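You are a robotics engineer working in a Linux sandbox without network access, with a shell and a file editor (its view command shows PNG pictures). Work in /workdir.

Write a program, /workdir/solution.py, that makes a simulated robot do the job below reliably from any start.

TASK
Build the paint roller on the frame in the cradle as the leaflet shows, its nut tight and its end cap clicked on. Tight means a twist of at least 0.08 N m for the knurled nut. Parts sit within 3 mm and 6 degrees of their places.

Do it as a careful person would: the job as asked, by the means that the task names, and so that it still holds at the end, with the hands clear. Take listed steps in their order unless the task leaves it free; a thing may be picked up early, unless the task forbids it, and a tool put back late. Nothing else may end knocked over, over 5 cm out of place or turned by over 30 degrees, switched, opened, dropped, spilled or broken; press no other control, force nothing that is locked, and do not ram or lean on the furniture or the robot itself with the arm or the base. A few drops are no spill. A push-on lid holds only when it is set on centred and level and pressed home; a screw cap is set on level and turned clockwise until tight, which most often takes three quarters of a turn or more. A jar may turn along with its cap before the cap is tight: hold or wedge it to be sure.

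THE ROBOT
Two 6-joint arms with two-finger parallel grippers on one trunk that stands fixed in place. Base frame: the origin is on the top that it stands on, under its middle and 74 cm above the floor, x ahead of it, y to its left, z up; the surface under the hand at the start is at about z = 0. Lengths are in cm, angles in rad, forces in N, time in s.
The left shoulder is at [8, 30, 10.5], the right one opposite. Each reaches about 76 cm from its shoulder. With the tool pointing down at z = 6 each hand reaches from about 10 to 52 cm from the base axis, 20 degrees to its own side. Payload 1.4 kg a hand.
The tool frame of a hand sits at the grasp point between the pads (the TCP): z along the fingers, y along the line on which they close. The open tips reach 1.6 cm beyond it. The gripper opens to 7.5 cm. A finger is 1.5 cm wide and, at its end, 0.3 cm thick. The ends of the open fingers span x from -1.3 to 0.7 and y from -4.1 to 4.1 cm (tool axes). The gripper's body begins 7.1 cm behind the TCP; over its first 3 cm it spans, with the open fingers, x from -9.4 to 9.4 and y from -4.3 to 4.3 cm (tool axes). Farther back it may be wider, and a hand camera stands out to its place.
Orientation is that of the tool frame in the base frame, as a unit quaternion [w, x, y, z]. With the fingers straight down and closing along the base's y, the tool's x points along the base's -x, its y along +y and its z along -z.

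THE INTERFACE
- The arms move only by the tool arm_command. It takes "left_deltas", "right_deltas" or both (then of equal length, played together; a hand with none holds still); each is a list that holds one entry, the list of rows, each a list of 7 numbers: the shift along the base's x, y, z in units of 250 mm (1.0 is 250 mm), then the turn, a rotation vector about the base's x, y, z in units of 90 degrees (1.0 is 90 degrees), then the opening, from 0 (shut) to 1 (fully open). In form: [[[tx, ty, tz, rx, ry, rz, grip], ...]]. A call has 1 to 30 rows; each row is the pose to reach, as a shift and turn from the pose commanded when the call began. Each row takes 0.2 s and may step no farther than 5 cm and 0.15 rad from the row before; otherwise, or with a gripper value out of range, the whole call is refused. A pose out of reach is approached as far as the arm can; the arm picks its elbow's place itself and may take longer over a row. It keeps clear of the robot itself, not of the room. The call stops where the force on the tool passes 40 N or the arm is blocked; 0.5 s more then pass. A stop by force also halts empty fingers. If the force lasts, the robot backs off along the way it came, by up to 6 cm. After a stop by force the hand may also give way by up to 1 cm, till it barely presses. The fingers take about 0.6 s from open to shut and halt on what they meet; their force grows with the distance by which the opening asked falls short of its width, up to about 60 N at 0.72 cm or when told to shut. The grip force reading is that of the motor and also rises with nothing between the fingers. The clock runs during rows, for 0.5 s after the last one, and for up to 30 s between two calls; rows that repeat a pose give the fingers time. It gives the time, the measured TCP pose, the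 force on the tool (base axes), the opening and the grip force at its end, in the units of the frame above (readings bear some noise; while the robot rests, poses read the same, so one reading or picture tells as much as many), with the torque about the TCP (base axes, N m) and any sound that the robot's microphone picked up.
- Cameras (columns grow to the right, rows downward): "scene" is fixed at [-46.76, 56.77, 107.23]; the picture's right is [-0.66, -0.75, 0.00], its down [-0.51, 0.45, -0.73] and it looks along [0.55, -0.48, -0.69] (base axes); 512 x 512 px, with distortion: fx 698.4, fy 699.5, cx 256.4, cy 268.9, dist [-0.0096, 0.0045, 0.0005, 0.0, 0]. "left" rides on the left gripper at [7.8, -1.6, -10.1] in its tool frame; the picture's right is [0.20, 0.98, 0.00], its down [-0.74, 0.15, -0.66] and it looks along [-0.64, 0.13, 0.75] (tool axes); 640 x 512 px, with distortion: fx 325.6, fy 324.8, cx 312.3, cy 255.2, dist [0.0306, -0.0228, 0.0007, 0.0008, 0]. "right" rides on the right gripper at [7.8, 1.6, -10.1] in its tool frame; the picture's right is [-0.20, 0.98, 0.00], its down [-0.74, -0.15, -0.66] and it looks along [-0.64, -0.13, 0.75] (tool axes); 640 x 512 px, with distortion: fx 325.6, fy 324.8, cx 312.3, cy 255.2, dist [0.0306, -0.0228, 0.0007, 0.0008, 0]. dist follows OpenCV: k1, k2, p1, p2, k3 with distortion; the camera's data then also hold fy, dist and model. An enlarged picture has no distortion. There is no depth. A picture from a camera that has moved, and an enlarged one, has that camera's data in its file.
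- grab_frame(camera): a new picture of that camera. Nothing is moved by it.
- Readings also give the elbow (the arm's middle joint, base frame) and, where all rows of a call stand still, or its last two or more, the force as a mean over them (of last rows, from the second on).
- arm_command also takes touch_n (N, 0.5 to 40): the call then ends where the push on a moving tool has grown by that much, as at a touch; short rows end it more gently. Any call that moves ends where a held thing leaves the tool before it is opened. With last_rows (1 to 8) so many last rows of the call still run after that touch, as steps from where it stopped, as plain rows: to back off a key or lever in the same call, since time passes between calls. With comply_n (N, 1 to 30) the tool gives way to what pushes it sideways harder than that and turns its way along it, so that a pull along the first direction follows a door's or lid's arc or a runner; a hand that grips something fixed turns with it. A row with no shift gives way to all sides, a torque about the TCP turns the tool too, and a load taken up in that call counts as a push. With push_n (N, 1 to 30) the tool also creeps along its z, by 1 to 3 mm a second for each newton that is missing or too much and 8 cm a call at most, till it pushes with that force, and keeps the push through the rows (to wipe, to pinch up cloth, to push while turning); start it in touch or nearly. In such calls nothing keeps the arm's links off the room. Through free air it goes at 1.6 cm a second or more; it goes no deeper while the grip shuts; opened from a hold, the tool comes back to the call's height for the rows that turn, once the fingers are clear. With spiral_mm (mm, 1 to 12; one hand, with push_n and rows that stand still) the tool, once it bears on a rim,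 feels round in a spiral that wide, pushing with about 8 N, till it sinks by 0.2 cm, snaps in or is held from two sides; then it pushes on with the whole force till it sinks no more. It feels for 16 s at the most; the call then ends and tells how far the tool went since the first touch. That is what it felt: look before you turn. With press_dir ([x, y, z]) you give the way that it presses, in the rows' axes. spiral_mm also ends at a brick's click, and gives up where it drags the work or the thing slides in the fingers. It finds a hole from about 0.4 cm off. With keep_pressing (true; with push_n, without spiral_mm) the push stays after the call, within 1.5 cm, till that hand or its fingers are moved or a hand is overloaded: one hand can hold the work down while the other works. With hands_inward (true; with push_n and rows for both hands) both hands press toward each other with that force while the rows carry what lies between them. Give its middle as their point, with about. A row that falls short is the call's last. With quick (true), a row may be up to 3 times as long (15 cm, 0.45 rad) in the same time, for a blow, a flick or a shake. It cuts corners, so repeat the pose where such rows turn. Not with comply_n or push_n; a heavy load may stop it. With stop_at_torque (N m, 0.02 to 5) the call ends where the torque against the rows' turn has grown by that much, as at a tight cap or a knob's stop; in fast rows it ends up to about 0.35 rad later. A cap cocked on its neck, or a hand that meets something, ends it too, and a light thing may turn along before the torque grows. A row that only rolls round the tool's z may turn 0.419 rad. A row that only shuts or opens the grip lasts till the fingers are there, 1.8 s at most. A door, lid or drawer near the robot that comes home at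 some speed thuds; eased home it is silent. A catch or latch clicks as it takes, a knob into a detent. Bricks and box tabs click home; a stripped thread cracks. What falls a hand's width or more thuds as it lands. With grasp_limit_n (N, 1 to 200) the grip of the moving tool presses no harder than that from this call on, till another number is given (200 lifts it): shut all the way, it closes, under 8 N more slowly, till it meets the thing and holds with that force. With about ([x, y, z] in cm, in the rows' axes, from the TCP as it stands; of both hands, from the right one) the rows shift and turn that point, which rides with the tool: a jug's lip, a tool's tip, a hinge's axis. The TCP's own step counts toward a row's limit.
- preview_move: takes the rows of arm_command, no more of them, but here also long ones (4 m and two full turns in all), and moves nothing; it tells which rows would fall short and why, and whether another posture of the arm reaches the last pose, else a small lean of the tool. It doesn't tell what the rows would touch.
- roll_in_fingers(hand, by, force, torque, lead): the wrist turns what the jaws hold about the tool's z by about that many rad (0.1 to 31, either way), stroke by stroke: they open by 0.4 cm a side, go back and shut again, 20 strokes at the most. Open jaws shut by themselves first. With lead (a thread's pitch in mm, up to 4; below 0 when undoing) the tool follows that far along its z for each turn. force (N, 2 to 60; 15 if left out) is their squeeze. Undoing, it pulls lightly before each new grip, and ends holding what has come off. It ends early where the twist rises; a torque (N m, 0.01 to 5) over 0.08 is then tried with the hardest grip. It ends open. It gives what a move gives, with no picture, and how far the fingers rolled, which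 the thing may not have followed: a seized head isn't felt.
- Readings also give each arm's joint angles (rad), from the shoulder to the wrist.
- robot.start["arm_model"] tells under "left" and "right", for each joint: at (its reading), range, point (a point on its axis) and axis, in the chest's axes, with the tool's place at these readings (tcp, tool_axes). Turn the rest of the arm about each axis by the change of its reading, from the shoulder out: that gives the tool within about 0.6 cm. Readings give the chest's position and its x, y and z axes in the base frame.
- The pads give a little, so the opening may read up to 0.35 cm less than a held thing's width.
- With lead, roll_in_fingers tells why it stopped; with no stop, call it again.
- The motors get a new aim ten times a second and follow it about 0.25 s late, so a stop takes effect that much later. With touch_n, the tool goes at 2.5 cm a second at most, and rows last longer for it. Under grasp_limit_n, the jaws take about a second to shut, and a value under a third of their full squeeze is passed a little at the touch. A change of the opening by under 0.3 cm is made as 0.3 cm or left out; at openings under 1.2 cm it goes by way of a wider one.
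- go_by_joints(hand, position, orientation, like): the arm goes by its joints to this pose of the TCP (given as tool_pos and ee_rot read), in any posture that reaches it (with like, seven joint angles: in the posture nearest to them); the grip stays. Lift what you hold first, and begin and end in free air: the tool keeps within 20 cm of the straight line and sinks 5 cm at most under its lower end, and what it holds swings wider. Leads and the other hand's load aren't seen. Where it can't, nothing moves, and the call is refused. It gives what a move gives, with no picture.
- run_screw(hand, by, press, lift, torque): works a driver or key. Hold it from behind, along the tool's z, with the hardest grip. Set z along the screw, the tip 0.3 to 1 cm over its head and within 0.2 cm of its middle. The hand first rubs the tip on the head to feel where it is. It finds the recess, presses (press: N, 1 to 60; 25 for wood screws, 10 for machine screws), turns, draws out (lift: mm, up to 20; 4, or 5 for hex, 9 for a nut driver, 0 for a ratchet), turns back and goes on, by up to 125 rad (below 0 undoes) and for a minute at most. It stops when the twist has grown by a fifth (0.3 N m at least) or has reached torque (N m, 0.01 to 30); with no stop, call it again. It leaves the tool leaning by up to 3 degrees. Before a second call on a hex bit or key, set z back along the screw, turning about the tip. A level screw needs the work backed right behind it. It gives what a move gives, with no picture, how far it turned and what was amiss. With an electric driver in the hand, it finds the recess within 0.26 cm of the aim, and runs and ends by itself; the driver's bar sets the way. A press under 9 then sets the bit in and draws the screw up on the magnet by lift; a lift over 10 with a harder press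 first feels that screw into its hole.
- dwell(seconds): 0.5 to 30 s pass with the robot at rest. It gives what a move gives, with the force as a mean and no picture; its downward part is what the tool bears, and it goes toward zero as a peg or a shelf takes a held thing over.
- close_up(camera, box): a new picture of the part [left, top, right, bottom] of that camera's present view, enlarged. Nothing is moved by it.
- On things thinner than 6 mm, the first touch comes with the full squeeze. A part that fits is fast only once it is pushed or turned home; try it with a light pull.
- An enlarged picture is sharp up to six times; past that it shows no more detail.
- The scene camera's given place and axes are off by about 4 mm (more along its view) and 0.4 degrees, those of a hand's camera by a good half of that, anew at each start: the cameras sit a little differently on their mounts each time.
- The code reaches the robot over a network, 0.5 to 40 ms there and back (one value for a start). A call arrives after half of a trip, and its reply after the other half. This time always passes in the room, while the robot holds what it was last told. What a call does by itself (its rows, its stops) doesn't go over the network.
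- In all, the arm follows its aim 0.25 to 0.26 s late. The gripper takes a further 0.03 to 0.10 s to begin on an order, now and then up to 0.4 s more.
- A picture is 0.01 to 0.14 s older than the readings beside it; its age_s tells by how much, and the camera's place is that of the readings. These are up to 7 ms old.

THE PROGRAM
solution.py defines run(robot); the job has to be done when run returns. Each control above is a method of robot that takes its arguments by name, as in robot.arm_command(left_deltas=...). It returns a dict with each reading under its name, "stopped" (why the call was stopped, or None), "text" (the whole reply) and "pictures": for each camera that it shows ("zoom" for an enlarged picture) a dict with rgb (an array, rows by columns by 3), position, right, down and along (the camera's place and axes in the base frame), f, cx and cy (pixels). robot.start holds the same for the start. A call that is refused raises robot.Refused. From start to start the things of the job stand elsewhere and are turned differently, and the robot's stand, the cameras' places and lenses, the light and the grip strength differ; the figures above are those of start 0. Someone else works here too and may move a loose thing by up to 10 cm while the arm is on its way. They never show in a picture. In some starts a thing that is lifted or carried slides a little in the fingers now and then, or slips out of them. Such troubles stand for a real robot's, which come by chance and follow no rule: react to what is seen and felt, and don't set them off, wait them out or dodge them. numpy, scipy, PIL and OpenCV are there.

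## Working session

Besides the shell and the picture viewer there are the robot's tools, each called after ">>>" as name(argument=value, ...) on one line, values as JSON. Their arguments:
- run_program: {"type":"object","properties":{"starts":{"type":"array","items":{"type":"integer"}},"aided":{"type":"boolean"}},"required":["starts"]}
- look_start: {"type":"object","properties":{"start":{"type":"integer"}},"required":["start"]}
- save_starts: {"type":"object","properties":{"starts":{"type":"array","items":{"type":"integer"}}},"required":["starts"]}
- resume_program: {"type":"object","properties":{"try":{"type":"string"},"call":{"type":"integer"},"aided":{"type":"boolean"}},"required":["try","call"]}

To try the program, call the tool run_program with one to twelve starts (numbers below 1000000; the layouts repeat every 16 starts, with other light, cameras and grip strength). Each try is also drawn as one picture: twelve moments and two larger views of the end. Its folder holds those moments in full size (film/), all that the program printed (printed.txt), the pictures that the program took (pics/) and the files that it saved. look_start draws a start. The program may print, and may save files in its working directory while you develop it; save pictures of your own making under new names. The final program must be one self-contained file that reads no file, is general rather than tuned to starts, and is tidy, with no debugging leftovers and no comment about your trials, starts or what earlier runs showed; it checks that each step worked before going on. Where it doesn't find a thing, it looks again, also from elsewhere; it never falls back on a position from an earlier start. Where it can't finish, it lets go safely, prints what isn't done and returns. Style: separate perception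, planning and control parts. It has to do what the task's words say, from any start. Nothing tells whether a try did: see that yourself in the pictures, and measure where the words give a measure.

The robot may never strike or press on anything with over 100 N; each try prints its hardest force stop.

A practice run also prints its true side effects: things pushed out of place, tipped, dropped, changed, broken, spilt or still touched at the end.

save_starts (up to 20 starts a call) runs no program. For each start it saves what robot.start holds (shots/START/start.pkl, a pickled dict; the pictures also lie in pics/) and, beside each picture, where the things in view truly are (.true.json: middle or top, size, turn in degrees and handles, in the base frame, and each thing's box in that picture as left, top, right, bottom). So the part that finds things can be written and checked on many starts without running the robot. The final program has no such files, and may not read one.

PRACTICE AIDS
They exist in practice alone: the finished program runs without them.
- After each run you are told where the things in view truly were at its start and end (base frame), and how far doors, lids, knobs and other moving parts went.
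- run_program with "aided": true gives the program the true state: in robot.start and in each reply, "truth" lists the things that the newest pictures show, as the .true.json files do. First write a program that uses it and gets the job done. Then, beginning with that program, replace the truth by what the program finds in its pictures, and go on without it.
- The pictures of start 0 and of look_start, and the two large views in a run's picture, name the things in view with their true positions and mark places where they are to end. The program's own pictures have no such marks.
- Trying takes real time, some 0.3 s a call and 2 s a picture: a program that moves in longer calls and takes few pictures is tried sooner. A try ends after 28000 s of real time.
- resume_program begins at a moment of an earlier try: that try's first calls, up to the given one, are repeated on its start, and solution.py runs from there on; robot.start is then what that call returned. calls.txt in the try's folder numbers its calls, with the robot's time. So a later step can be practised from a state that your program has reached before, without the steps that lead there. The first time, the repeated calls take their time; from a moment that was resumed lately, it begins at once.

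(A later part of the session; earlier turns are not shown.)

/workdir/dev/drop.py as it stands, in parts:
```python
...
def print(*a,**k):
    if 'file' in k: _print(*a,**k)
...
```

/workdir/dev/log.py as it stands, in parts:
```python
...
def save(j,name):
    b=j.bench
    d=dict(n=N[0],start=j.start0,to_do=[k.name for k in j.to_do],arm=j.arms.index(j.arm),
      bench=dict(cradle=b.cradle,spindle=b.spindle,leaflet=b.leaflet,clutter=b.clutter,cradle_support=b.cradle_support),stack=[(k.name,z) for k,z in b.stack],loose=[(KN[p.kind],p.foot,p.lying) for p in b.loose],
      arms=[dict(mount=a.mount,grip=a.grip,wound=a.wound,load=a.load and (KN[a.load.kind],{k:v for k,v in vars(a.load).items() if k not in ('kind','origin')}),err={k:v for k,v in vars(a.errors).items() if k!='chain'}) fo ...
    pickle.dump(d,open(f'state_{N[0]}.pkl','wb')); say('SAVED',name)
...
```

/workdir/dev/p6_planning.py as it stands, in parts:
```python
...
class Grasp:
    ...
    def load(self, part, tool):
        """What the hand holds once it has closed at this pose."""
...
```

```bash
cd /workdir && python3 - <<'EOF'
from PIL import Image, ImageDraw
import glob,os,json
def sheet(files,out,cols,w=300):
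    rows=(len(files)+cols-1)//cols
    W=Image.new('RGB',(cols*w,rows*w))
    for i,f in enumerate(files):
        im=Image.open(f).convert('RGB'); im.thumbnail((w,w))
        ImageDraw.Draw(im).text((3,3),f.split('/')[1][-2:]+' '+os.path.basename(f),fill='red')
        W.paste(im,((i%cols)*w,(i//cols)*w))
    W.save(out)
def scenes(d):
    r=[]
    for f in sorted(glob.glob(d+'/pics/*_zoom.json')):
        j=json.load(open(f))
        p=j.get('position') or j.get('camera',{}).get('position')
        if p[2]>60: r.append(f[:-4]+'png')
    return r
for s in (56,57,58,59):
    print(s,[os.path.basename(f)[:3] for f in scenes(f'runs/039_start{s}')])
fs=[]
for s in (57,58): fs+=scenes(f'runs/039_start{s}')[1:6]
sheet(fs,'/tmp/a.png',5)
print(' '.join(os.path.basename(f)[:-4] for f in sorted(glob.glob('runs/039_start57/pics/*.png'))[-75:]))
EOF
```

```text
56 ['001', '046', '051', '101', '145', '189', '246', '287', '531', '571', '592']
57 ['001', '046', '051', '104', '150', '161', '206', '247', '291', '495', '537', '579']
58 ['001', '046', '051', '117', '165', '175', '243', '285', '324', '531', '574']
59 ['001', '046', '051', '106', '155', '199', '238', '262', '303', '528', '571']
278_zoom 285_left 286_zoom 287_zoom 291_zoom 297_right 298_zoom 301_zoom 303_zoom 306_zoom 310_right 311_zoom 312_zoom 314_right 316_right 318_right 319_zoom 321_right 322_zoom 323_zoom 325_right 327_right 330_right 331_zoom 338_right 339_zoom 340_zoom 344_right 347_right 353_right 371_right 384_right 412_right 439_right 466_right 485_right 495_zoom 500_left 501_zoom 505_zoom 507_zoom 511_zoom 514_left 515_zoom 516_zoom 518_left 520_left 522_left 523_zoom 532_left 533_zoom 534_zoom 537_zoom 558_left 559_zoom 562_zoom 564_zoom 567_zoom 572_left 579_zoom 584_left 585_zoom 587_zoom 589_zoom 592_zoom 595_left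 596_zoom 597_zoom 599_left 601_left 602_zoom 608_left 609_zoom 614_left 617_left
```

View /tmp/a.png

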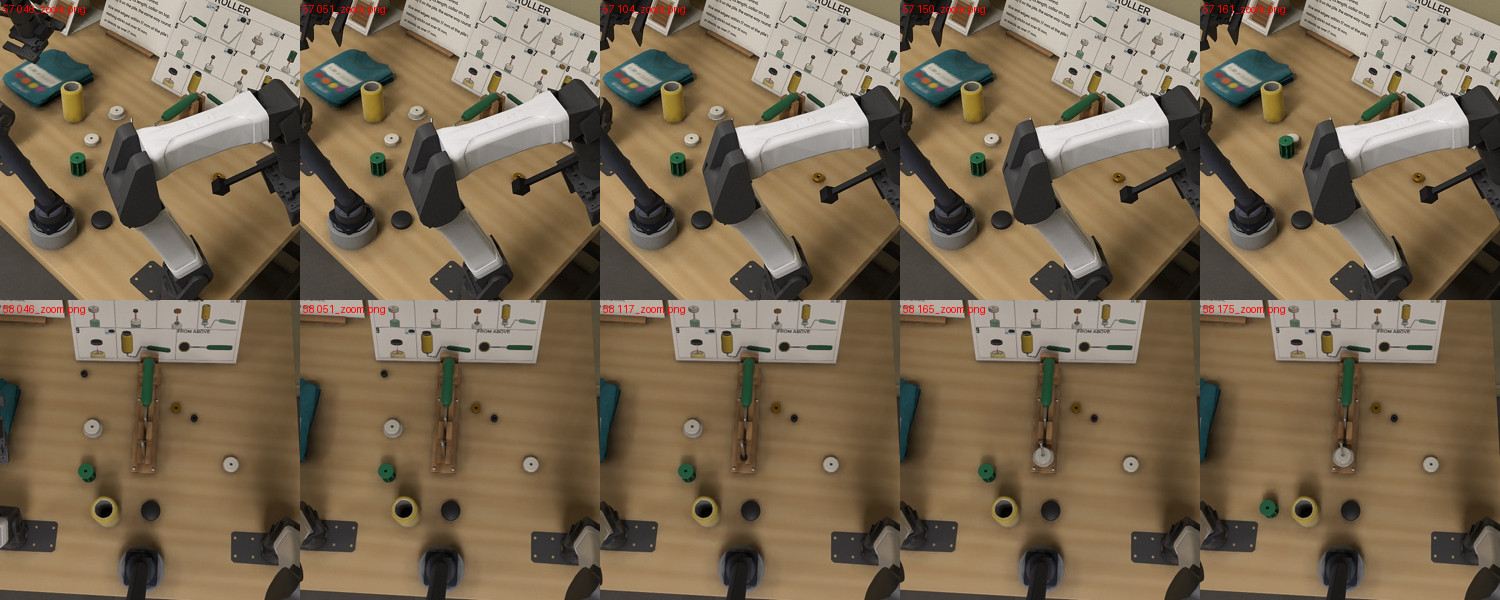

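```bash
cd /workdir && python3 - <<'EOF'
from PIL import Image, ImageDraw
import glob,os,json
def sheet(files,out,cols,w=340):
    rows=(len(files)+cols-1)//cols
    W=Image.new('RGB',(cols*w,rows*w))
    for i,f in enumerate(files):
        im=Image.open(f).convert('RGB'); im.thumbnail((w,w))
        ImageDraw.Draw(im).text((3,3),f.split('/')[1][-2:]+' '+os.path.basename(f),fill='red')
        W.paste(im,((i%cols)*w,(i//cols)*w))
    W.save(out)
P=lambda s,n:glob.glob(f'runs/039_start{s}/pics/{n}_*.png')[0]
sheet([P(57,340),P(57,485),P(57,515),P(57,572),P(56,571),P(56,592),P(59,238),P(59,262)],'/tmp/a.png',4)
EOF
```

```text
(no output)
```

View /tmp/a.png

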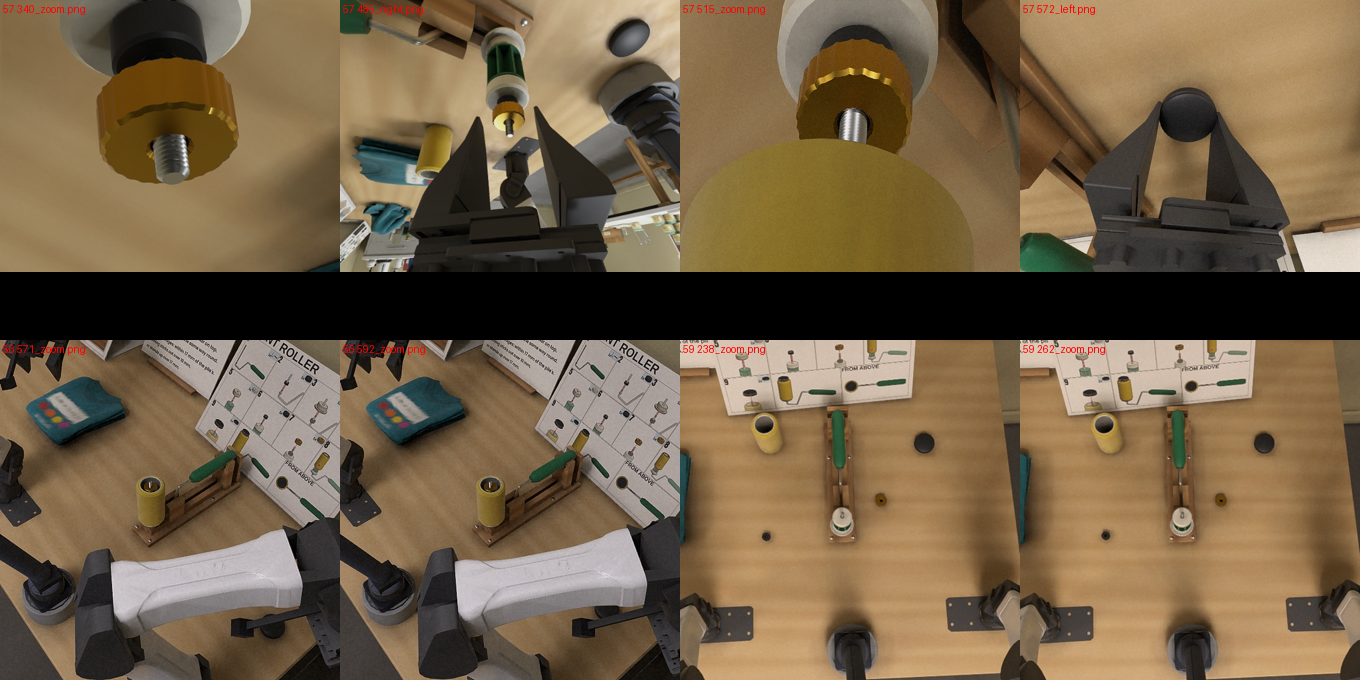

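```bash
cd /workdir && sed -n 1,420p solution.py
```

```text
"""Builds the paint roller on the frame in the cradle, in the leaflet's order.

Perception fits edge models of the cradle, the spindle and the parts to the pictures; the cradle also
tells where each hand truly is.  Planning chooses grasps and free ways, control moves the soft arms
along them, and the job puts on one part after another, checking each step and repeating what fails.
"""

import functools
import heapq
import itertools
import math

import cv2
import numpy as np
from scipy.optimize import lsq_linear
from scipy.spatial import ConvexHull
from scipy.spatial.transform import Rotation

# ======================================================================================
# Geometry.  Lengths are in cm, angles in rad, poses are 4 x 4 matrices.
# ======================================================================================

DEG = math.pi / 180
QUARTER = math.pi / 2
EX, EY, EZ = np.eye(3)


def pose(position=(0, 0, 0), rotation=None):
    matrix = np.eye(4)
    matrix[:3, 3] = position
    if rotation is not None:
        matrix[:3, :3] = rotation
    return matrix


def raised(height):
    return pose(height * EZ)


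def turn(vector):
    return cv2.Rodrigues(np.asarray(vector, float))[0]


def turn_vector(rotation):
    return Rotation.from_matrix(rotation).as_rotvec()


def turn_onto(a, b):
    """The shortest rotation that takes direction a to direction b."""
    axis = np.cross(a, b)
    return turn(unit(axis) * math.atan2(np.linalg.norm(axis), np.dot(a, b)))


def twist(x):
    """The pose of six numbers: a shift and a rotation vector."""
    return pose(x[:3], turn(x[3:]))


def untwist(matrix):
    return np.r_[matrix[:3, 3], turn_vector(matrix[:3, :3])]


def inverse(matrix):
    return pose(-matrix[:3, :3].T @ matrix[:3, 3], matrix[:3, :3].T)


def carry(matrix, points):
    return np.asarray(points, float) @ matrix[:3, :3].T + matrix[:3, 3]


def carry_twists(matrix, twists):
    """Twists, as columns, given anew in the frame in which theirs has this pose."""
    turns = matrix[:3, :3] @ twists[3:]
    return np.vstack([matrix[:3, :3] @ twists[:3] + np.cross(matrix[:3, 3], turns.T).T, turns])


def unit(vectors):
    vectors = np.asarray(vectors, float)
    return vectors / np.maximum(np.linalg.norm(vectors, axis=-1, keepdims=True), 1e-12)


def ring(radius, height, count):
    a = (np.arange(count) + 0.5) * 2 * math.pi / count
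    return np.c_[radius * np.cos(a), radius * np.sin(a), np.full(count, float(height))]


class Hull:
    """A convex solid."""

    def __init__(self, corners):
        self.corners = np.asarray(corners, float)
        planes = ConvexHull(self.corners).equations
        _, distinct = np.unique(planes.round(5), axis=0, return_index=True)
        self.normals, self.offsets = planes[distinct, :3], planes[distinct, 3]

    def clearance(self, points):
        """About how far outside the points lie; below zero inside."""
        return (points @ self.normals.T + self.offsets).max(-1)

    def hides(self, eye, points, margin):
        """Which sight lines from the eye pass through the solid, grown by the margin."""
        start = self.normals @ eye + self.offsets - margin
        rate = (points - eye) @ self.normals.T
        crossing = -start / np.where(np.abs(rate) < 1e-9, 1e-9, rate)
        enter = np.where(rate < 0, crossing, 0).max(1)
        leave = np.where(rate >= 0, crossing, 1).min(1)
        return np.maximum(enter, 0) < np.minimum(leave, 1)


class Shape:
    """A rigid thing as the edges that a camera sees of it and the solids that hide them."""

    def __init__(self):
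        self.solids, self.lines, self.circles, self.cones = [], [], [], []

    def box(self, xs, ys, zs):
        self.solids.append(Hull([[x, y, z] for x in xs for y in ys for z in zs]))
        self.lines += [((xs[0], y, z), (xs[1], y, z)) for y in ys for z in zs]
        self.lines += [((x, ys[0], z), (x, ys[1], z)) for x in xs for z in zs]
        self.lines += [((x, y, zs[0]), (x, y, zs[1])) for x in xs for y in ys]
        return self

    def solid(self, corners, lines=()):
        """A convex body; lines lists the pairs of its corners that edges join."""
        self.solids.append(Hull(corners))
        self.lines += [(corners[a], corners[b]) for a, b in lines]
        return self

    def lathe(self, profile, origin=(0, 0, 0), axis=EZ, rims=None):
        """A convex body of revolution from (radius, height) pairs; rims picks its sharp ones."""
        frame = pose(origin, turn_onto(EZ, unit(axis)))
        self.solids.append(Hull(carry(frame, np.vstack([ring(r, h, 24) for r, h in profile]))))
        self.cones += [(frame, a, b) for a, b in zip(profile, profile[1:])]
        self.circles += [(frame, *profile[i]) for i in (range(len(profile)) if rims is None else rims)]
        return self

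    def circle(self, radius, height):
        self.circles.append((np.eye(4), radius, height))
        return self

    def limbs(self, eye):
        """The straight outlines of the round bodies, as seen from the eye."""
        for frame, (r0, h0), (r1, h1) in self.cones:
            x, y, z = carry(inverse(frame), eye)
            cosine = (r0 + (r1 - r0) * (z - h0) / (h1 - h0)) / max(math.hypot(x, y), 1e-6)
            if abs(cosine) < 1:
                for side in (-1, 1):
                    a = math.atan2(y, x) + side * math.acos(cosine)
                    yield carry(frame, [[r * math.cos(a), r * math.sin(a), h] for r, h in ((r0, h0), (r1, h1))])

    def edges(self, eye, step):
        """Points on the visible edges, about one step apart, and the edges' directions there."""
        points, tangents = [], []
        for a, b in self.lines + list(self.limbs(eye)):
            span = np.subtract(b, a)
            count = round(np.linalg.norm(span) / step)
            if count:
                points.append(a + np.outer((np.arange(count) + 0.5) / count, span))
                tangents.append(np.tile(unit(span), (count, 1)))
        for frame, radius, height in self.circles:
            around = ring(radius, height, max(10, int(2 * math.pi * radius / step)))
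            points.append(carry(frame, around))
            tangents.append(unit(np.cross(EZ, around)) @ frame[:3, :3].T)
        points, tangents = np.vstack(points), np.vstack(tangents)
        seen = ~self.hides(eye, points, -0.008)
        return points[seen], tangents[seen]

    def hides(self, eye, points, margin):
        hidden = np.zeros(len(points), bool)
        for solid in self.solids:
            hidden |= solid.hides(eye, points, margin)
        return hidden


class Chain:
    """An arm's joints, from the model that the robot gives."""

    def __init__(self, model, chest):
        self.real = [i for i, axis in enumerate(model["axis"]) if np.linalg.norm(axis) > 0.5]
        self.axes = unit(np.array(model["axis"])[self.real]) @ chest[:3, :3].T
        self.points = carry(chest, np.array(model["point"])[self.real])
        self.home = np.array(model["at"])[self.real]
        self.limits = np.array(model["range"])[self.real]
        self.tool = chest @ pose(model["tcp"], Rotation.from_matrix(np.transpose(model["tool_axes"])).as_matrix())
        self.foot = self.points[0, :2]

    def forward(self, angles):
        """The tool's pose, and each joint's axis and a point on it."""
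        moved, axes, points = np.eye(4), [], []
        for axis, point, angle in zip(self.axes, self.points, angles - self.home):
            axes.append(moved[:3, :3] @ axis)
            points.append(carry(moved, point))
            rotation = turn(axis * angle)
            moved = moved @ pose(point - rotation @ point, rotation)
        return moved @ self.tool, np.array(axes), np.array(points)

    def jacobian(self, angles):
        """The tool's pose, and its twist in its own axes per radian of each joint."""
        tool, axes, points = self.forward(angles)
        return tool, np.c_[np.cross(axes, tool[:3, 3] - points) @ tool[:3, :3], axes @ tool[:3, :3]].T

    def solve(self, target, near=None):
        """The joint angles for a tool pose, whatever the limits; None if it is too far."""
        if near is None:
            near = self.home.copy()
            bearing = self.bearing(target[:3, 3])
            near[0] += bearing * self.axes[0, 2]
            heading = math.atan2(-target[0, 1], target[1, 1])
            near[5] += math.remainder(heading - bearing, 2 * math.pi) * self.axes[5, 2]
        angles = np.array(near, float)
        for _ in range(20):
            tool, jacobian = self.jacobian(angles)
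            miss = untwist(inverse(tool) @ target)
            if np.abs(miss).max() < 1e-4:
                return angles
            step = np.linalg.lstsq(jacobian, miss, rcond=None)[0]
            angles += step / max(1.0, np.abs(step).max() / 0.5)
        return None

    def nearest(self, target, near, margin):
        """The joint angles within the limits that come nearest to a tool pose; its place counts most."""
        angles, weights = self.limited(near, margin), np.r_[1.0, 1.0, 1.0, 3.0, 3.0, 3.0]
        for _ in range(20):
            tool, jacobian = self.jacobian(angles)
            room = np.clip((self.limits + [margin, -margin]).T - angles, -0.3, 0.3)
            step = lsq_linear(weights[:, None] * jacobian, weights * untwist(inverse(tool) @ target), room, "bvls").x
            angles = angles + step
            if np.abs(step).max() < 1e-4:
                break
        return angles

    def margin(self, angles):
        """How far the joint nearest to its limit is from it."""
        if angles is None:
            return -math.pi
        return min((angles - self.limits[:, 0]).min(), (self.limits[:, 1] - angles).min())

    def limited(self, angles, margin):
        return np.clip(angles, self.limits[:, 0] + margin, self.limits[:, 1] - margin)

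    def bearing(self, point):
        return math.atan2(point[1] - self.foot[1], point[0] - self.foot[0])


class PoseErrors:
    """Learns how an arm's true tool pose differs from the one that it reads.

    The causes are offsets of the joints, their sag under load, and the place of the arm's foot.
    """

    SIGMAS = np.r_[np.array([1.5, 0.7, 0.7, 2, 2, 2]) * DEG, np.full(3, 0.9 * DEG), 1.2, 1.2, 0.6]
    NOISE = np.r_[np.full(3, 0.1), np.full(3, 0.3 * DEG)]

    def __init__(self, chain):
        self.chain = chain
        self.mean, self.covariance = np.zeros(len(self.SIGMAS)), np.diag(self.SIGMAS ** 2)
        self.rest, self.rest_angles = np.zeros(6), chain.home

    def _effects(self, angles):
        tool, jacobian = self.chain.jacobian(angles)
        _, axes, points = self.chain.forward(angles)
        hand = carry(tool, (-4, 0, -11))
        sag = [jacobian[:, j] * -np.cross(axes[j], hand - points[j])[2] / arm for j, arm in ((1, 35), (2, 25), (3, 10))]
        return np.c_[jacobian, np.transpose(sag), np.vstack([tool[:3, :3].T, np.zeros((3, 3))])]

    def error(self, angles):
        nearness = math.exp(-((angles - self.rest_angles) ** 2).sum())
        return twist(self._effects(angles) @ self.mean + nearness * self.rest)

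    def spread(self, angles):
        """Twists of the tool of one standard deviation each."""
        effects = self._effects(angles)
        return np.linalg.cholesky(effects @ self.covariance @ effects.T + np.diag((2 * self.NOISE) ** 2))

    def learn(self, angles, error):
        effects, seen = self._effects(angles), untwist(error)
        if np.abs(angles - self.rest_angles).max() > 0.08:
            gain = self.covariance @ effects.T @ np.linalg.inv(
                effects @ self.covariance @ effects.T + np.diag(self.NOISE ** 2))
            self.mean = self.mean + gain @ (seen - effects @ self.mean)
            self.covariance = self.covariance - gain @ effects @ self.covariance
            self.rest_angles = angles
        self.rest = seen - effects @ self.mean


def eased(steps):
    """Shares of a way that start and end slowly, for about that many even steps."""
    share = np.linspace(0, 1, math.ceil(1.2 * steps + 0.01) + 1)[1:]
    return share - 0.6 * np.sin(2 * math.pi * share) / (2 * math.pi)


# ======================================================================================
# Perception: pictures and the fitting of shapes to them
# ======================================================================================

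class View:
    """One picture with its lens.

    camera is its pose, and doubt holds twists of that of one standard deviation each.
    """

    ORIENTATIONS = 8

    def __init__(self, picture):
        self.rgb = np.asarray(picture["rgb"], np.float32)
        self.size = np.array(self.rgb.shape[1::-1])
        axes = np.array([picture["right"], picture["down"], picture["along"]], float).T
        self.camera = pose(picture["position"], Rotation.from_matrix(axes).as_matrix())
        self.focal = np.array([picture["f"], picture.get("fy", picture["f"])], float)
        self.centre = np.array([picture["cx"], picture["cy"]], float)
        self.distortion = np.asarray(picture.get("dist", np.zeros(5)), float)
        self.smooth = cv2.GaussianBlur(self.rgb, (0, 0), 0.7)
        self.doubt = np.diag([0.5, 0.5, 1.0, 0.5 * DEG, 0.5 * DEG, 0.5 * DEG])
        self.covers = []

    def doubt_of(self, placed):
        """The camera's doubt as twists of a thing that has this pose in the base frame."""
        return carry_twists(inverse(placed) @ self.camera, self.doubt)

    def pixels(self, points):
        """Where points, given in the camera's frame, show."""
        flat = points[..., :2] / np.maximum(points[..., 2:], 0.1)
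        return self._distorted(flat) * self.focal + self.centre

    def sample(self, image, points):
        """The image's values at points of the base frame, and which of these are in the picture."""
        seen = carry(inverse(self.camera), points)
        pixels = self.pixels(seen)
        column, row = np.moveaxis(np.clip(np.round(pixels), 0, self.size - 1).astype(int), -1, 0)
        return image[row, column], self.shows(pixels) & (seen[..., 2] > 2)

    def uncovered(self, points, covers, margin):
        """Which points of the base frame neither the view's own covers nor the given ones hide."""
        free = np.ones(len(points), bool)
        for shape, placed in [*((shape, self.camera @ placed) for shape, placed in self.covers), *covers]:
            back = inverse(placed)
            free &= ~shape.hides(carry(back, self.camera[:3, 3]), carry(back, points), margin)
        return free

    def _distorted(self, flat):
        k1, k2, p1, p2, _ = self.distortion
        x, y = flat[..., 0], flat[..., 1]
        r2 = np.minimum(x * x + y * y, 2.0)
        gain = 1 + k1 * r2 + k2 * r2 * r2
        return np.stack([x * gain + 2 * p1 * x * y + p2 * (r2 + 2 * x * x),
                         y * gain + 2 * p2 * x * y + p1 * (r2 + 2 * y * y)], -1)

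    def shows(self, pixels, margin=0):
        return ((pixels >= margin) & (pixels <= self.size - 1 - margin)).all(-1)

    def box_around(self, point, width):
        """The square of pixels that spans so many cm around a point in the camera's frame."""
        side = np.clip(round(width * self.focal[0] / max(point[2], 1)), 64, self.size.min())
        corner = np.clip(np.round(self.pixels(point) - side / 2), 0, self.size - side)
        return [*corner, *(corner + side)]

    def read(self, image, pixels):
        """The image's values at a two-dimensional array of pixels."""
        pixels = np.asarray(pixels, np.float32)
        return cv2.remap(image, pixels[..., 0], pixels[..., 1], cv2.INTER_LINEAR, borderMode=cv2.BORDER_REPLICATE)

    @functools.lru_cache(maxsize=5)
    def edge_map(self, blur):
        """Per direction, how near each pixel is to an edge that runs across that direction."""
        dx, dy = (cv2.Sobel(self.smooth, cv2.CV_32F, *order) / 8 for order in ((1, 0), (0, 1)))
        xx, yy, xy = (dx * dx).sum(2), (dy * dy).sum(2), (dx * dy).sum(2)
        strength = np.sqrt(np.hypot(xx - yy, 2 * xy))
        strength = strength / (cv2.GaussianBlur(strength, (0, 0), 3) + 3 * np.median(strength) + 1)
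        direction = np.arctan2(2 * xy, xx - yy)
        layers = []
        for k in range(self.ORIENTATIONS):
            agreement = np.maximum(np.cos(direction - 2 * math.pi * k / self.ORIENTATIONS), 0) ** 3
            layer = np.minimum(strength, 1) * agreement
            layer = cv2.dilate(layer, cv2.getStructuringElement(cv2.MORPH_ELLIPSE, (int(blur) // 2 * 2 + 1,) * 2))
            layers.append(cv2.GaussianBlur(layer, (0, 0), blur / 2))
        return np.stack(layers)

    def nearest_edges(self, pixels, normals, reach):
        """Along each normal, the distance to the likeliest edge and that edge's contrast."""
        spacing = 0.5 if reach < 8 else 1.0
        along = np.arange(-reach - 1.5, reach + 1.51, spacing)
        line = pixels[:, None] + along[None, :, None] * normals[:, None]
        sideways = normals[:, None, ::-1] * [1, -1]
        profile = sum(self.read(self.smooth, line + k * sideways) for k in (-1.5, 0, 1.5)) / 3
        lag = int(1 / spacing)
        slope = np.linalg.norm(profile[:, 2 * lag:] - profile[:, :-2 * lag], axis=2) / 2
        along = along[lag:-lag]
        before, here, after = slope[:, :-2], slope[:, 1:-1], slope[:, 2:]
        merit = np.sqrt(here) * np.exp(-(along[1:-1] / reach) ** 2) * ((here >= before) & (here > after))
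        rows, best = np.arange(len(pixels)), merit.argmax(1)
        before, here, after = before[rows, best], here[rows, best], after[rows, best]
        fraction = np.clip((after - before) / np.maximum(2 * (2 * here - before - after), 1e-6), -0.5, 0.5)
        return along[1:-1][best] + fraction * spacing, here * (merit[rows, best] > 0)


class Outline:
    """The edges of a shape that one view shows of it, for a pose of the shape in its camera's frame.

    covers lists (shape, pose in the camera's frame) of things that may stand in front.
    """

    def __init__(self, view, shape, placed, covers=(), spacing=5):
        self.view = view
        eye = inverse(placed)[:3, 3]
        step = spacing * max(np.linalg.norm(eye), 8) / view.focal[0]
        points, tangents = shape.edges(eye, step)
        seen = carry(placed, points)
        keep = (seen[:, 2] > 2) & view.shows(view.pixels(seen), 3)
        keep &= np.linalg.norm(np.cross(unit(points - eye), tangents), axis=1) > 0.25
        for cover, cover_placed in [*view.covers, *covers]:
            back = inverse(cover_placed)
            keep &= ~cover.hides(back[:3, 3], carry(back, seen), 0.08)
        self.points, self.tangents = points[keep], tangents[keep]

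    def drawn(self, placed):
        """The points' pixels and the edges' normals in the picture."""
        pixels = self.view.pixels(carry(placed, self.points))
        ahead = self.view.pixels(carry(placed, self.points + 0.02 * self.tangents))
        return pixels, unit(ahead - pixels)[:, ::-1] * [1, -1]
```

```bash
cd /workdir && sed -n 420,660p solution.py; grep -n "#" solution.py | grep -v "=====" | cut -c1-170; grep -n -i "start\b\|trial\|debug\|run [0-9]" solution.py | grep -i '"""\|#' | cut -c1-160; md5sum solution.py runs/039_start59/solution.py runs/038_start48/solution.py
```

```text
    def equations(self, placed, reach):
        """Edge misses in pixels, their change with a twist of the shape, and their weights."""
        pixels, normals = self.drawn(placed)
        miss, contrast = self.view.nearest_edges(pixels, normals, reach)
        x, y, z = carry(placed, self.points).T
        across = np.c_[normals, -(normals[:, 0] * x + normals[:, 1] * y) / z] * (self.view.focal[0] / z)[:, None]
        across = across @ placed[:3, :3]
        return miss, np.c_[across, np.cross(self.points, across)], np.clip((contrast - 1) / 4, 0, 1)

    def support(self, placed, tolerance):
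        """The share of the points that lie on an edge of the picture; a few points count for little."""
        if len(self.points) == 0:
            return 0.0
        miss, _, weight = self.equations(placed, 3 * tolerance)
        return float(np.sum((np.abs(miss) < tolerance) * np.minimum(2 * weight, 1))) / max(len(miss), 24)


def refine(view, shape, guess, spread, reaches, covers=(), start=None):
    """Draws a shape's pose onto the edges of a picture.

    guess is the expected pose in the camera's frame; the columns of spread are twists of the
    shape of one standard deviation each.  Returns the pose and the support that it finds.
    """
    placed = guess if start is None else start
    to_sigmas = np.linalg.pinv(spread)
    for reach in reaches:
        outline = Outline(view, shape, placed, covers)
        if len(outline.points) < 8:
            return placed, 0.0
        for _ in range(2):
            miss, jacobian, weight = outline.equations(placed, reach)
            jacobian = jacobian @ spread
            gone = to_sigmas @ untwist(inverse(guess) @ placed)
            change = np.zeros(len(gone))
            for scale in (reach / 2, reach / 3, reach / 4):
                trust = weight / (1 + ((miss - jacobian @ change) / scale) ** 2) ** 2 / scale ** 2 / 4
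                normal = jacobian.T @ (jacobian * trust[:, None]) + np.eye(len(gone))
                change = np.linalg.solve(normal, jacobian.T @ (trust * miss) - gone)
            placed = placed @ twist(spread @ change)
    return placed, outline.support(placed, max(1.0, reaches[-1] / 2.5))


def search(view, shape, guess, spread, blurs, covers=(), patches=(), keep=3):
    """The few poses near the guess that best match a picture's edges, found by sampling.

    patches lists (points of the shape, mask): the match gains where these lie on the mask.
    """
    outline = Outline(view, shape, guess, covers, spacing=10)
    if len(outline.points) < 8:
        return [guess]
    normals = outline.drawn(guess)[1]
    directions = np.arctan2(normals[:, 1], normals[:, 0])
    layer = np.round(directions / math.pi * view.ORIENTATIONS).astype(int) % view.ORIENTATIONS
    patches = [(points, 0.15 * cv2.GaussianBlur(mask.astype(np.float32), (0, 0), 2)) for points, mask in patches]
    random = np.random.default_rng(0)

    def lookup(samples, points):
        twists = samples @ spread.T
        turned = Rotation.from_rotvec(twists[:, 3:]).as_matrix()
        moved = points @ (guess[:3, :3] @ turned).transpose(0, 2, 1) + carry(guess, twists[:, :3])[:, None]
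        pixels = np.clip(np.round(view.pixels(moved)), 0, view.size - 1).astype(int)
        return pixels[..., 1], pixels[..., 0]

    def merit(samples, blur):
        value = view.edge_map(blur)[(layer, *lookup(samples, outline.points))].mean(1)
        for points, image in patches:
            value += image[lookup(samples, points)].mean(1)
        return value - 0.002 * (samples ** 2).sum(1)

    samples = random.normal(size=(3000, spread.shape[1])) * 1.2
    for blur in blurs:
        best = samples[np.argsort(-merit(samples, blur))[:40]]
        parents = best[random.integers(len(best), size=(3, 800))]
        samples = np.vstack([best, parents[0] + random.uniform(0.05, 0.6, (800, 1)) * (parents[1] - parents[2])])
    return [guess @ twist(spread @ x) for x in samples[np.argsort(-merit(samples, blurs[-1]))[:keep * 8:8]]]


def fit(view, shape, expected, spread, covers=(), patches=()):
    """A shape's pose in the base frame, found near the expected one, and its support in the picture."""
    to_camera = inverse(view.camera)
    guess, covers = to_camera @ expected, [(cover, to_camera @ placed) for cover, placed in covers]
    outline = Outline(view, shape, guess, covers, spacing=10)
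    if len(outline.points) < 8:
        return expected, 0.0
    pixels = outline.drawn(guess)[0]
    doubt = math.sqrt(sum(((outline.drawn(guess @ twist(x))[0] - pixels) ** 2).mean() for x in spread.T))
    blurs = [blur for blur in (20, 12, 12, 8, 8, 5, 5) if blur < max(doubt, 6)] + [3]
    reaches = (8, 6, 4, 3.5) if view.focal[0] > 900 else (6, 4, 3, 2.5)
    fits = [refine(view, shape, guess, spread, reaches, covers, start)
            for start in search(view, shape, guess, spread, blurs, covers, patches)]
    placed, support = max(fits, key=lambda found: found[1])
    return view.camera @ placed, support


def spread_about(frame, shift, angle):
    """Twists of one standard deviation along and about the axes of a frame, given in the shape's."""
    axes, origin = frame[:3, :3].T, frame[:3, 3]
    shifts = [np.r_[s * axis, 0, 0, 0] for s, axis in zip(np.broadcast_to(shift, 3), axes) if s]
    turns = [a * np.r_[np.cross(origin, axis), axis] for a, axis in zip(np.broadcast_to(angle, 3), axes) if a]
    return np.array(shifts + turns).T


# ======================================================================================
# Perception: what the hand, the cradle and the parts look like
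# ======================================================================================

FULL_OPENING = 7.5
SPINDLE_TIP = 16.4
SHOULDER = 4.0
HANDLE = np.array([[x, y, 9.5] for x in np.arange(12.0, 22.0) for y in (-0.8, 0.8)])


def cradle_shape():
    """The cradle: the origin is on the table under the spindle, x along the frame's handle."""
    shape = Shape().box((-3.0, 24.1), (-2.98, 2.98), (0, 1.19))
    for side in (-1, 1):
        ys = (side * 0.345, side * 1.58)
        shape.box((-1.21, 3.6), ys, (1.19, 2.98))
        shape.box((3.6, 7.77), ys, (1.19, 6.99))
        shape.box((7.77, 19.53), ys, (1.19, 2.98))
        shape.box((19.53, 21.5), (side * 1.355, side * 2.18), (8.155, 9.86))
    shape.box((19.53, 21.5), (-2.18, 2.18), (1.19, 8.155))
    return shape.box((23.09, 24.08), (-2.175, 2.175), (1.19, 9.87))


def frame_shape():
    """The frame's handle and its wire, in the cradle's axes."""
    shape = Shape().lathe([(0.79, 10.81), (1.3, 12.2), (1.3, 21.99), (0.9, 22.96)], (0, 0, 9.486), EX, rims=[0, 3])
    shape.lathe([(0.3, 7.49), (0.3, 10.81)], (0, 0, 9.486), EX, rims=[])
    return shape.lathe([(0.3, 0), (0.3, 7.67)], (4.56, 0, 2.4), (2.93, 0, 7.086), rims=[])


def hand_shape(opening):
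    """The gripper in its tool frame; only the fingers' edges are drawn."""
    shape = Shape()
    tip = [(0.68, 0.012, 1.57), (-0.52, 0.012, 1.57), (0.68, 0.29, 1.57), (-0.52, 0.29, 1.57)]
    waist = [(-2.894, 0.078, -1.137), (0.68, 0.775, -1.137), (0.68, 0.078, -1.137), (-2.894, 0.5, -1.137)]
    knee = [(-4.5, 0.1, -2.7), (0.68, 1.425, -2.7), (0.68, 0.1, -2.7), (-4.5, 0.9, -2.7)]
    root = [(-9.4, 0.2, -5.2), (0.68, 2.466, -5.2), (0.68, 0.2, -5.2), (-9.4, 1.5, -5.2)]
    for side in (-1, 1):
        for corners, lines in ((tip + waist, [(0, 1), (0, 2), (1, 4), (2, 5)]), (waist + knee, [(1, 5)]),
                               (knee + root, [(1, 5)])):
            shape.solid((np.array(corners) + [0, opening / 2, 0]) * [1, side, 1], lines)
        shape.solid([[x, side * (opening / 2 + y), z] for x in (-9.4, 0.7) for y in (0.2, 2.5) for z in (-8.7, -5.2)])
    shape.solid([[x, y, z] for x in (-9.5, 0.7) for y in (-4.3, 4.3) for z in (-8.7, -6.3)])
    return shape


def wrist_solids(camera):
    """What lies behind the palm: the motor, the wrist, and the camera with its stalk."""
    cube = np.array([[x, y, z] for x in (-1, 1) for y in (-1, 1) for z in (-1, 1)], float)
    back = camera[:3, 3] - camera[:3, 2]
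    motor = np.vstack([ring(3.2, -8.7, 8), ring(4.5, -22, 8)]) - 4.3 * EX
    stalk = np.vstack([back + cube, cube + [-2, 0, -13]])
    return [Hull(motor), Hull(back + 1.6 * cube @ camera[:3, :3].T), Hull(stalk)]


def disc(radius, bottom, top, lower_chamfer, upper_chamfer):
    """The profile of a cylinder with chamfered rims, as (radius, height) pairs."""
    profile = [(radius - lower_chamfer, bottom), (radius, bottom + lower_chamfer),
               (radius, top - upper_chamfer), (radius - upper_chamfer, top)]
    return list(dict.fromkeys(profile))


class Kind:
    """A sort of part, made of round bodies; the origin is under its middle.

    openings: the radii of the circles in its top;
    fingertips: how high above the origin the fingers end; width: what they then close on;
    squeeze: their force; least_tilt: their slant, in degrees;
    entry: the height at which it has to be centred to go on; bias: how far outward it is then aimed;
    seat: its final height, unless it is stacked; proud: how far above that it rests until it is turned or pressed;
    reversible: either end may be on top; upright: the kind that this is, if it stands on its head.
    """

    def __init__(self, name, colour, bodies, openings, fingertips, width, squeeze=35, least_tilt=16,
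                 entry=SPINDLE_TIP, bias=-0.05, seat=None, proud=0.0, reversible=True, upright=None):
        self.name, self.colour, self.fingertips, self.width = name, colour, fingertips, width
        self.squeeze, self.least_tilt, self.entry, self.bias = squeeze, least_tilt, entry, bias
        self.seat, self.proud, self.reversible, self.upright = seat, proud, reversible and not upright, upright or self
        self.radius, self.height = np.vstack(bodies).max(0)
        self.tall, self.hollow = bool(self.height > 2 * self.radius), max(openings, default=0) > 1
        self.hull = Hull(np.vstack([ring(r, h, 10) for r, h in np.vstack(bodies)]))
        self.shape = Shape()
        for profile in bodies:
            self.shape.lathe(profile)
        for radius in openings:
            self.shape.circle(radius, self.height)

    def resting(self, foot, heading=0.0, pitch=0.0):
        """The pose of such a part on the table, pitched toward a heading; by a quarter turn it lies."""
        middle = foot + (self.radius * abs(math.sin(pitch)) + self.height / 2 * abs(math.cos(pitch))) * EZ
        return pose(middle, turn(heading * EZ) @ turn(pitch * EY)) @ raised(-self.height / 2)


COLLAR = Kind("collar", "black", [disc(0.9, 0, 0.9, 0.08, 0.08)],
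              openings=[0.415], fingertips=0.15, width=1.8)
FLANGED_HUB = Kind("flanged hub", "white", [disc(2.4, 0, 0.4, 0.08, 0.08), disc(1.85, 0.4, 1.8, 0, 0.15)],
                   openings=[0.415], fingertips=0.6, width=3.7, bias=0.02, reversible=False)
CAGE = Kind("cage", "green",
            [disc(1.8, 0, 0.25, 0.08, 0), disc(1.765, 0.25, 4.55, 0, 0), disc(1.8, 4.55, 4.8, 0, 0.08)],
            openings=[0.415], fingertips=1.8, width=3.6, least_tilt=19)
PLAIN_HUB = Kind("plain hub", "white", [disc(1.85, 0, 1.4, 0.2, 0.2)],
                 openings=[0.415], fingertips=0.2, width=3.7)
NUT = Kind("nut", "yellow", [disc(1.235, 0, 1.1, 0.08, 0.08)],
           openings=[0.43], fingertips=0.15, width=2.5, bias=-0.12, proud=0.65)
SLEEVE = Kind("sleeve", "yellow", [disc(2.8, 0, 10.2, 0.45, 0.45)],
              openings=[2.0, 2.11], fingertips=4.2, width=5.6, squeeze=15, least_tilt=25, entry=12.9, seat=5.2)
CAP = Kind("end cap", "black", [disc(2.3, 0, 0.8, 0.08, 0.1), [(2.215, 1.05), (1.6, 1.2)]],
           openings=[], fingertips=0.15, width=4.6, bias=-0.13, seat=15.5, proud=0.1, reversible=False)
UPTURNED_HUB = Kind("flanged hub", "white", [disc(1.85, 0, 1.4, 0.15, 0), disc(2.4, 1.4, 1.8, 0.08, 0.08)],
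                    openings=[0.415], fingertips=0.7, width=4.8, upright=FLANGED_HUB)
UPTURNED_CAP = Kind("end cap", "black", [[(1.6, 0), (2.215, 0.15)], disc(2.3, 0.4, 1.2, 0.1, 0.08)],
                    openings=[0.48], fingertips=0.15, width=4.6, upright=CAP)
LOOK_ALIKES = [(FLANGED_HUB, UPTURNED_HUB, PLAIN_HUB), (CAP, UPTURNED_CAP)]
CRADLE = cradle_shape()
LEDGES = [(((-3.0, 24.0), (-3.0, 3.1)), 1.19), (((-1.2, 19.5), (-1.5, 1.6)), 2.98)]
FRAME = frame_shape()
SPINDLE = Shape().lathe([(0.292, 14.0), (0.292, SPINDLE_TIP - 0.1), (0.2, SPINDLE_TIP)], rims=[0, 2])
SPINDLE.lathe([(0.302, SHOULDER), (0.302, 14.0)], rims=[])


# ======================================================================================
# Perception: finding the cradle, the leaflet and the parts on the table
# ======================================================================================

def table_grid(step, xs=(4, 57), ys=(-37, 37)):
    return np.stack(np.meshgrid(np.arange(*xs, step), np.arange(*ys, step), 0.0), -1).reshape(-1, 3)


def colour_masks(view):
    """Which pixels have which colour, judged against the table's."""
    points = table_grid(1.5, (10, 46), (-28, 28))
    colours, shown = view.sample(view.smooth, points)
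    shown &= view.uncovered(points, [], 0.2)
    woody = shown & (colours[:, 0] > 1.25 * colours[:, 2] + 4) & (colours[:, 0] > colours[:, 1])
    table = np.median(colours[woody] if woody.any() else colours, axis=0)
    red, light, blue = np.log((view.smooth + 8) / (table + 8)).transpose(2, 0, 1)
    warm, cool = red - light, blue - light
    grey = cool - 0.1 * light
20:# Geometry.  Lengths are in cm, angles in rad, poses are 4 x 4 matrices.
293:# Perception: pictures and the fitting of shapes to them
524:# Perception: what the hand, the cradle and the parts look like
644:# Perception: finding the cradle, the leaflet and the parts on the table
899:# Perception: measuring with the hands' cameras
1036:# Planning: grasps and ways that keep clear of everything
1043:# Poses of the left hand as position, tilt and roll in degrees; the right hand mirrors them.
1291:            best_aside = 45 * DEG if too_near else 0  # a steep grasp must not lean toward the shoulder
1351:# Control: the arms
1552:# The job
1597:    # ---- Getting about
1640:    # ---- Finding things
1683:    # ---- Bringing a part onto the spindle
1885:    # ---- The nut and the cap
287:    """Shares of a way that start and end slowly, for about that many even steps."""
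b9e7cbccd0b66d9c34afc794f17a2155  solution.py
b9e7cbccd0b66d9c34afc794f17a2155  runs/039_start59/solution.py
b9e7cbccd0b66d9c34afc794f17a2155  runs/038_start48/solution.py
```

>>> run_program(starts=[60,61,62,63])

```text
start 60: the program ran to its end; ended at 967 s after 580 calls; force stops 0; side effects: none; picture: runs/040_start60/film.png
truly, at the start (base frame, cm): spindle collar middle [30.7, 27.3, 0.5], turned 105.0 degrees; spindle collar middle [34.4, -6.0, 0.5], turned 151.0 degrees; flanged roller hub middle [13.5, -10.2, 0.9], turned -135.0 degrees; roller cage middle [22.3, 15.8, 2.4], turned -179.0 degrees; plain roller hub middle [43.8, 13.3, 0.7], turned 18.0 degrees; roller sleeve middle [13.5, 8.5, 5.1], turned -32.0 degrees; knurled nut middle [40.2, -8.3, 0.6], turned 23.0 degrees; roller end cap middle [32.8, -28.8, 0.6], turned 156.0 degrees; folded teal t-shirt middle [33.7, 42.5, 3.1], turned -89.0 degrees; folded teal t-shirt middle [34.0, 42.9, 1.0], turned -91.0 degrees; roller frame middle [36.2, 1.0, 9.3], turned 0.0 degrees; leaflet middle [60.6, -3.4, 13.3], turned -93.0 degrees
truly, at the end (base frame, cm): flanged roller hub middle [25.0, 1.0, 5.7], turned -139.0 degrees; roller sleeve middle [25.0, 1.0, 10.3], turned -20.0 degrees; knurled nut middle [24.9, 0.8, 14.5], turned 74.0 degrees; roller end cap middle [24.9, 0.8, 16.1], turned -140.0 degrees; folded teal t-shirt middle [33.7, 42.5, 3.1], turned -89.0 degrees; folded teal t-shirt middle [34.0, 42.9, 1.0], turned -91.0 degrees; roller frame middle [36.2, 0.9, 9.3], turned 0.0 degrees
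Trying to mount the cage: it is not where it seemed to be.
The paint roller is built.

start 61: the program ran to its end; ended at 1114 s after 662 calls; force stops 0; side effects: none; picture: runs/040_start61/film.png
truly, at the start (base frame, cm): spindle collar middle [46.6, 15.3, 0.5], turned -147.0 degrees; spindle collar middle [20.1, -5.5, 0.5], turned -41.0 degrees; flanged roller hub middle [25.4, 19.2, 0.9], turned -96.0 degrees; roller cage middle [14.8, 4.4, 2.4], turned 102.0 degrees; roller sleeve middle [36.3, 15.5, 5.1], turned -39.0 degrees; knurled nut middle [44.6, -25.5, 0.6], turned 133.0 degrees; roller end cap middle [24.3, -23.1, 0.6], turned 112.0 degrees; folded teal t-shirt middle [33.7, 42.5, 3.1], turned -89.0 degrees; folded teal t-shirt middle [34.0, 42.9, 1.0], turned -91.0 degrees; roller frame middle [36.2, 1.0, 9.3], turned 0.0 degrees; leaflet middle [65.5, 2.4, 13.3], turned -89.0 degrees
truly, at the end (base frame, cm): flanged roller hub middle [24.9, 1.1, 5.7], turned -69.0 degrees; roller sleeve middle [24.9, 1.1, 10.3], turned -69.0 degrees; knurled nut middle [24.9, 1.2, 14.5], turned -174.0 degrees; roller end cap middle [24.9, 1.2, 16.1], turned 158.0 degrees; folded teal t-shirt middle [33.7, 42.5, 3.1], turned -89.0 degrees; folded teal t-shirt middle [34.0, 42.9, 1.0], turned -91.0 degrees; roller frame middle [36.2, 1.0, 9.3], turned 0.0 degrees
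Trying to mount the cage: it is not where it seemed to be.
Trying to mount the cage: it is not where it seemed to be.
Trying to mount the plain hub: it is askew in the fingers.
The paint roller is built.

start 62: the program ran to its end; ended at 924 s after 525 calls; force stops 0; side effects: none; picture: runs/040_start62/film.png
truly, at the start (base frame, cm): spindle collar middle [24.3, 13.0, 0.5], turned 87.0 degrees; spindle collar middle [26.8, -16.5, 0.5], turned 84.0 degrees; flanged roller hub middle [28.3, 20.2, 0.9], turned 19.0 degrees; roller cage middle [42.0, 12.4, 2.4], turned -2.0 degrees; plain roller hub middle [27.0, -9.6, 0.7], turned 70.0 degrees; roller sleeve middle [17.8, 20.0, 5.1], turned -1.0 degrees; knurled nut middle [16.9, 2.5, 0.6], turned -99.0 degrees; roller end cap middle [37.3, -16.8, 0.6], turned -27.0 degrees; folded teal t-shirt middle [33.7, 42.5, 3.1], turned -89.0 degrees; folded teal t-shirt middle [34.0, 42.9, 1.0], turned -91.0 degrees; roller frame middle [36.2, 1.0, 9.3], turned 0.0 degrees; leaflet middle [63.5, 3.1, 13.3], turned -81.0 degrees
truly, at the end (base frame, cm): flanged roller hub middle [24.9, 1.1, 5.7], turned -83.0 degrees; roller sleeve middle [24.9, 1.1, 10.3], turned -41.0 degrees; knurled nut middle [24.8, 1.2, 14.5], turned -119.0 degrees; roller end cap middle [24.8, 1.2, 16.1], turned 9.0 degrees; folded teal t-shirt middle [33.7, 42.5, 3.1], turned -89.0 degrees; folded teal t-shirt middle [34.0, 42.9, 1.0], turned -91.0 degrees; roller frame middle [36.1, 1.0, 9.3], turned 0.0 degrees
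The paint roller is built.

start 63: the program ran to its end; ended at 929 s after 534 calls; force stops 0; side effects: none; picture: runs/040_start63/film.png
truly, at the start (base frame, cm): spindle collar middle [33.1, -17.0, 0.5], turned 61.0 degrees; spindle collar middle [20.3, 14.0, 0.5], turned -95.0 degrees; flanged roller hub middle [38.3, 22.5, 0.9], turned 51.0 degrees; roller cage middle [32.7, -8.0, 2.4], turned 141.0 degrees; plain roller hub middle [39.4, -6.8, 0.7], turned 130.0 degrees; roller sleeve middle [40.8, 11.6, 5.1], turned 38.0 degrees; knurled nut middle [26.8, -15.6, 0.6], turned -161.0 degrees; roller end cap middle [8.4, -12.5, 0.6], turned 110.0 degrees; folded teal t-shirt middle [33.7, 42.5, 3.1], turned -89.0 degrees; folded teal t-shirt middle [34.0, 42.9, 1.0], turned -91.0 degrees; roller frame middle [36.2, 1.0, 9.3], turned 0.0 degrees; leaflet middle [65.8, -0.9, 13.3], turned -90.0 degrees
truly, at the end (base frame, cm): flanged roller hub middle [24.9, 1.0, 5.7], turned -42.0 degrees; roller sleeve middle [24.9, 1.0, 10.3], turned 9.0 degrees; knurled nut middle [24.8, 1.0, 14.5], turned -138.0 degrees; roller end cap middle [24.8, 1.0, 16.1], turned 109.0 degrees; folded teal t-shirt middle [33.7, 42.5, 3.1], turned -89.0 degrees; folded teal t-shirt middle [34.0, 42.9, 1.0], turned -91.0 degrees; roller frame middle [36.1, 1.0, 9.3], turned 0.0 degrees
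Trying to mount the flanged hub: it is not where it seemed to be.
The paint roller is built.
```

```bash
cd /workdir && md5sum solution.py runs/040_start61/solution.py && python3 - <<'EOF'
from PIL import Image, ImageDraw
import glob,os,json
def sheet(files,out,cols,w=300):
    rows=(len(files)+cols-1)//cols
    W=Image.new('RGB',(cols*w,rows*w))
    for i,f in enumerate(files):
        im=Image.open(f).convert('RGB'); im.thumbnail((w,w))
        ImageDraw.Draw(im).text((3,3),f.split('/')[1][-2:]+' '+os.path.basename(f),fill='red')
        W.paste(im,((i%cols)*w,(i//cols)*w))
    W.save(out)
def scenes(d):
    r=[]
    for f in sorted(glob.glob(d+'/pics/*_zoom.json')):
        j=json.load(open(f))
        p=j.get('position') or j.get('camera',{}).get('position')
        if p[2]>60: r.append(f[:-4]+'png')
    return r
for s in (60,61,63): print(s,[os.path.basename(f)[:3] for f in scenes(f'runs/040_start{s}')])
sheet(scenes('runs/040_start61')[2:12],'/tmp/a.png',5,320)
sheet([sorted(glob.glob(f'runs/040_start{s}/film/*.png'))[-1] for s in (60,61,62,63)]+scenes('runs/040_start60')[4:6]+scenes('runs/040_start63')[3:5],'/tmp/b.png',4,380)
print(' '.join(os.path.basename(f)[:-4] for f in sorted(glob.glob('runs/040_start61/pics/*.png')) if 140<int(os.path.basename(f)[:3])<360))
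EOF
```

```text
b9e7cbccd0b66d9c34afc794f17a2155  solution.py
b9e7cbccd0b66d9c34afc794f17a2155  runs/040_start61/solution.py
60 ['001', '046', '051', '098', '144', '155', '203', '245', '299', '541', '581']
61 ['001', '046', '051', '107', '159', '170', '186', '233', '263', '304', '359', '610', '652']
63 ['001', '046', '051', '103', '116', '178', '225', '268', '310', '488', '530']
147_left 148_zoom 149_zoom 153_left 154_zoom 155_zoom 159_zoom 165_left 170_zoom 180_right 186_zoom 192_right 193_zoom 197_zoom 199_zoom 202_zoom 206_right 207_zoom 208_zoom 210_right 212_right 215_right 216_zoom 228_right 229_zoom 230_zoom 233_zoom 240_left 241_zoom 245_zoom 248_zoom 251_zoom 256_left 263_zoom 268_left 269_zoom 273_zoom 275_zoom 278_zoom 281_left 282_zoom 283_zoom 285_left 288_left 290_left 291_zoom 299_left 300_zoom 301_zoom 304_zoom 312_left 313_zoom 316_zoom 318_zoom 322_zoom 325_left 326_zoom 327_zoom 329_left 331_left 333_left 334_zoom 336_left 337_zoom 338_zoom 341_left 343_left 345_left 346_zoom 354_left 355_zoom 356_zoom 359_zoom
```

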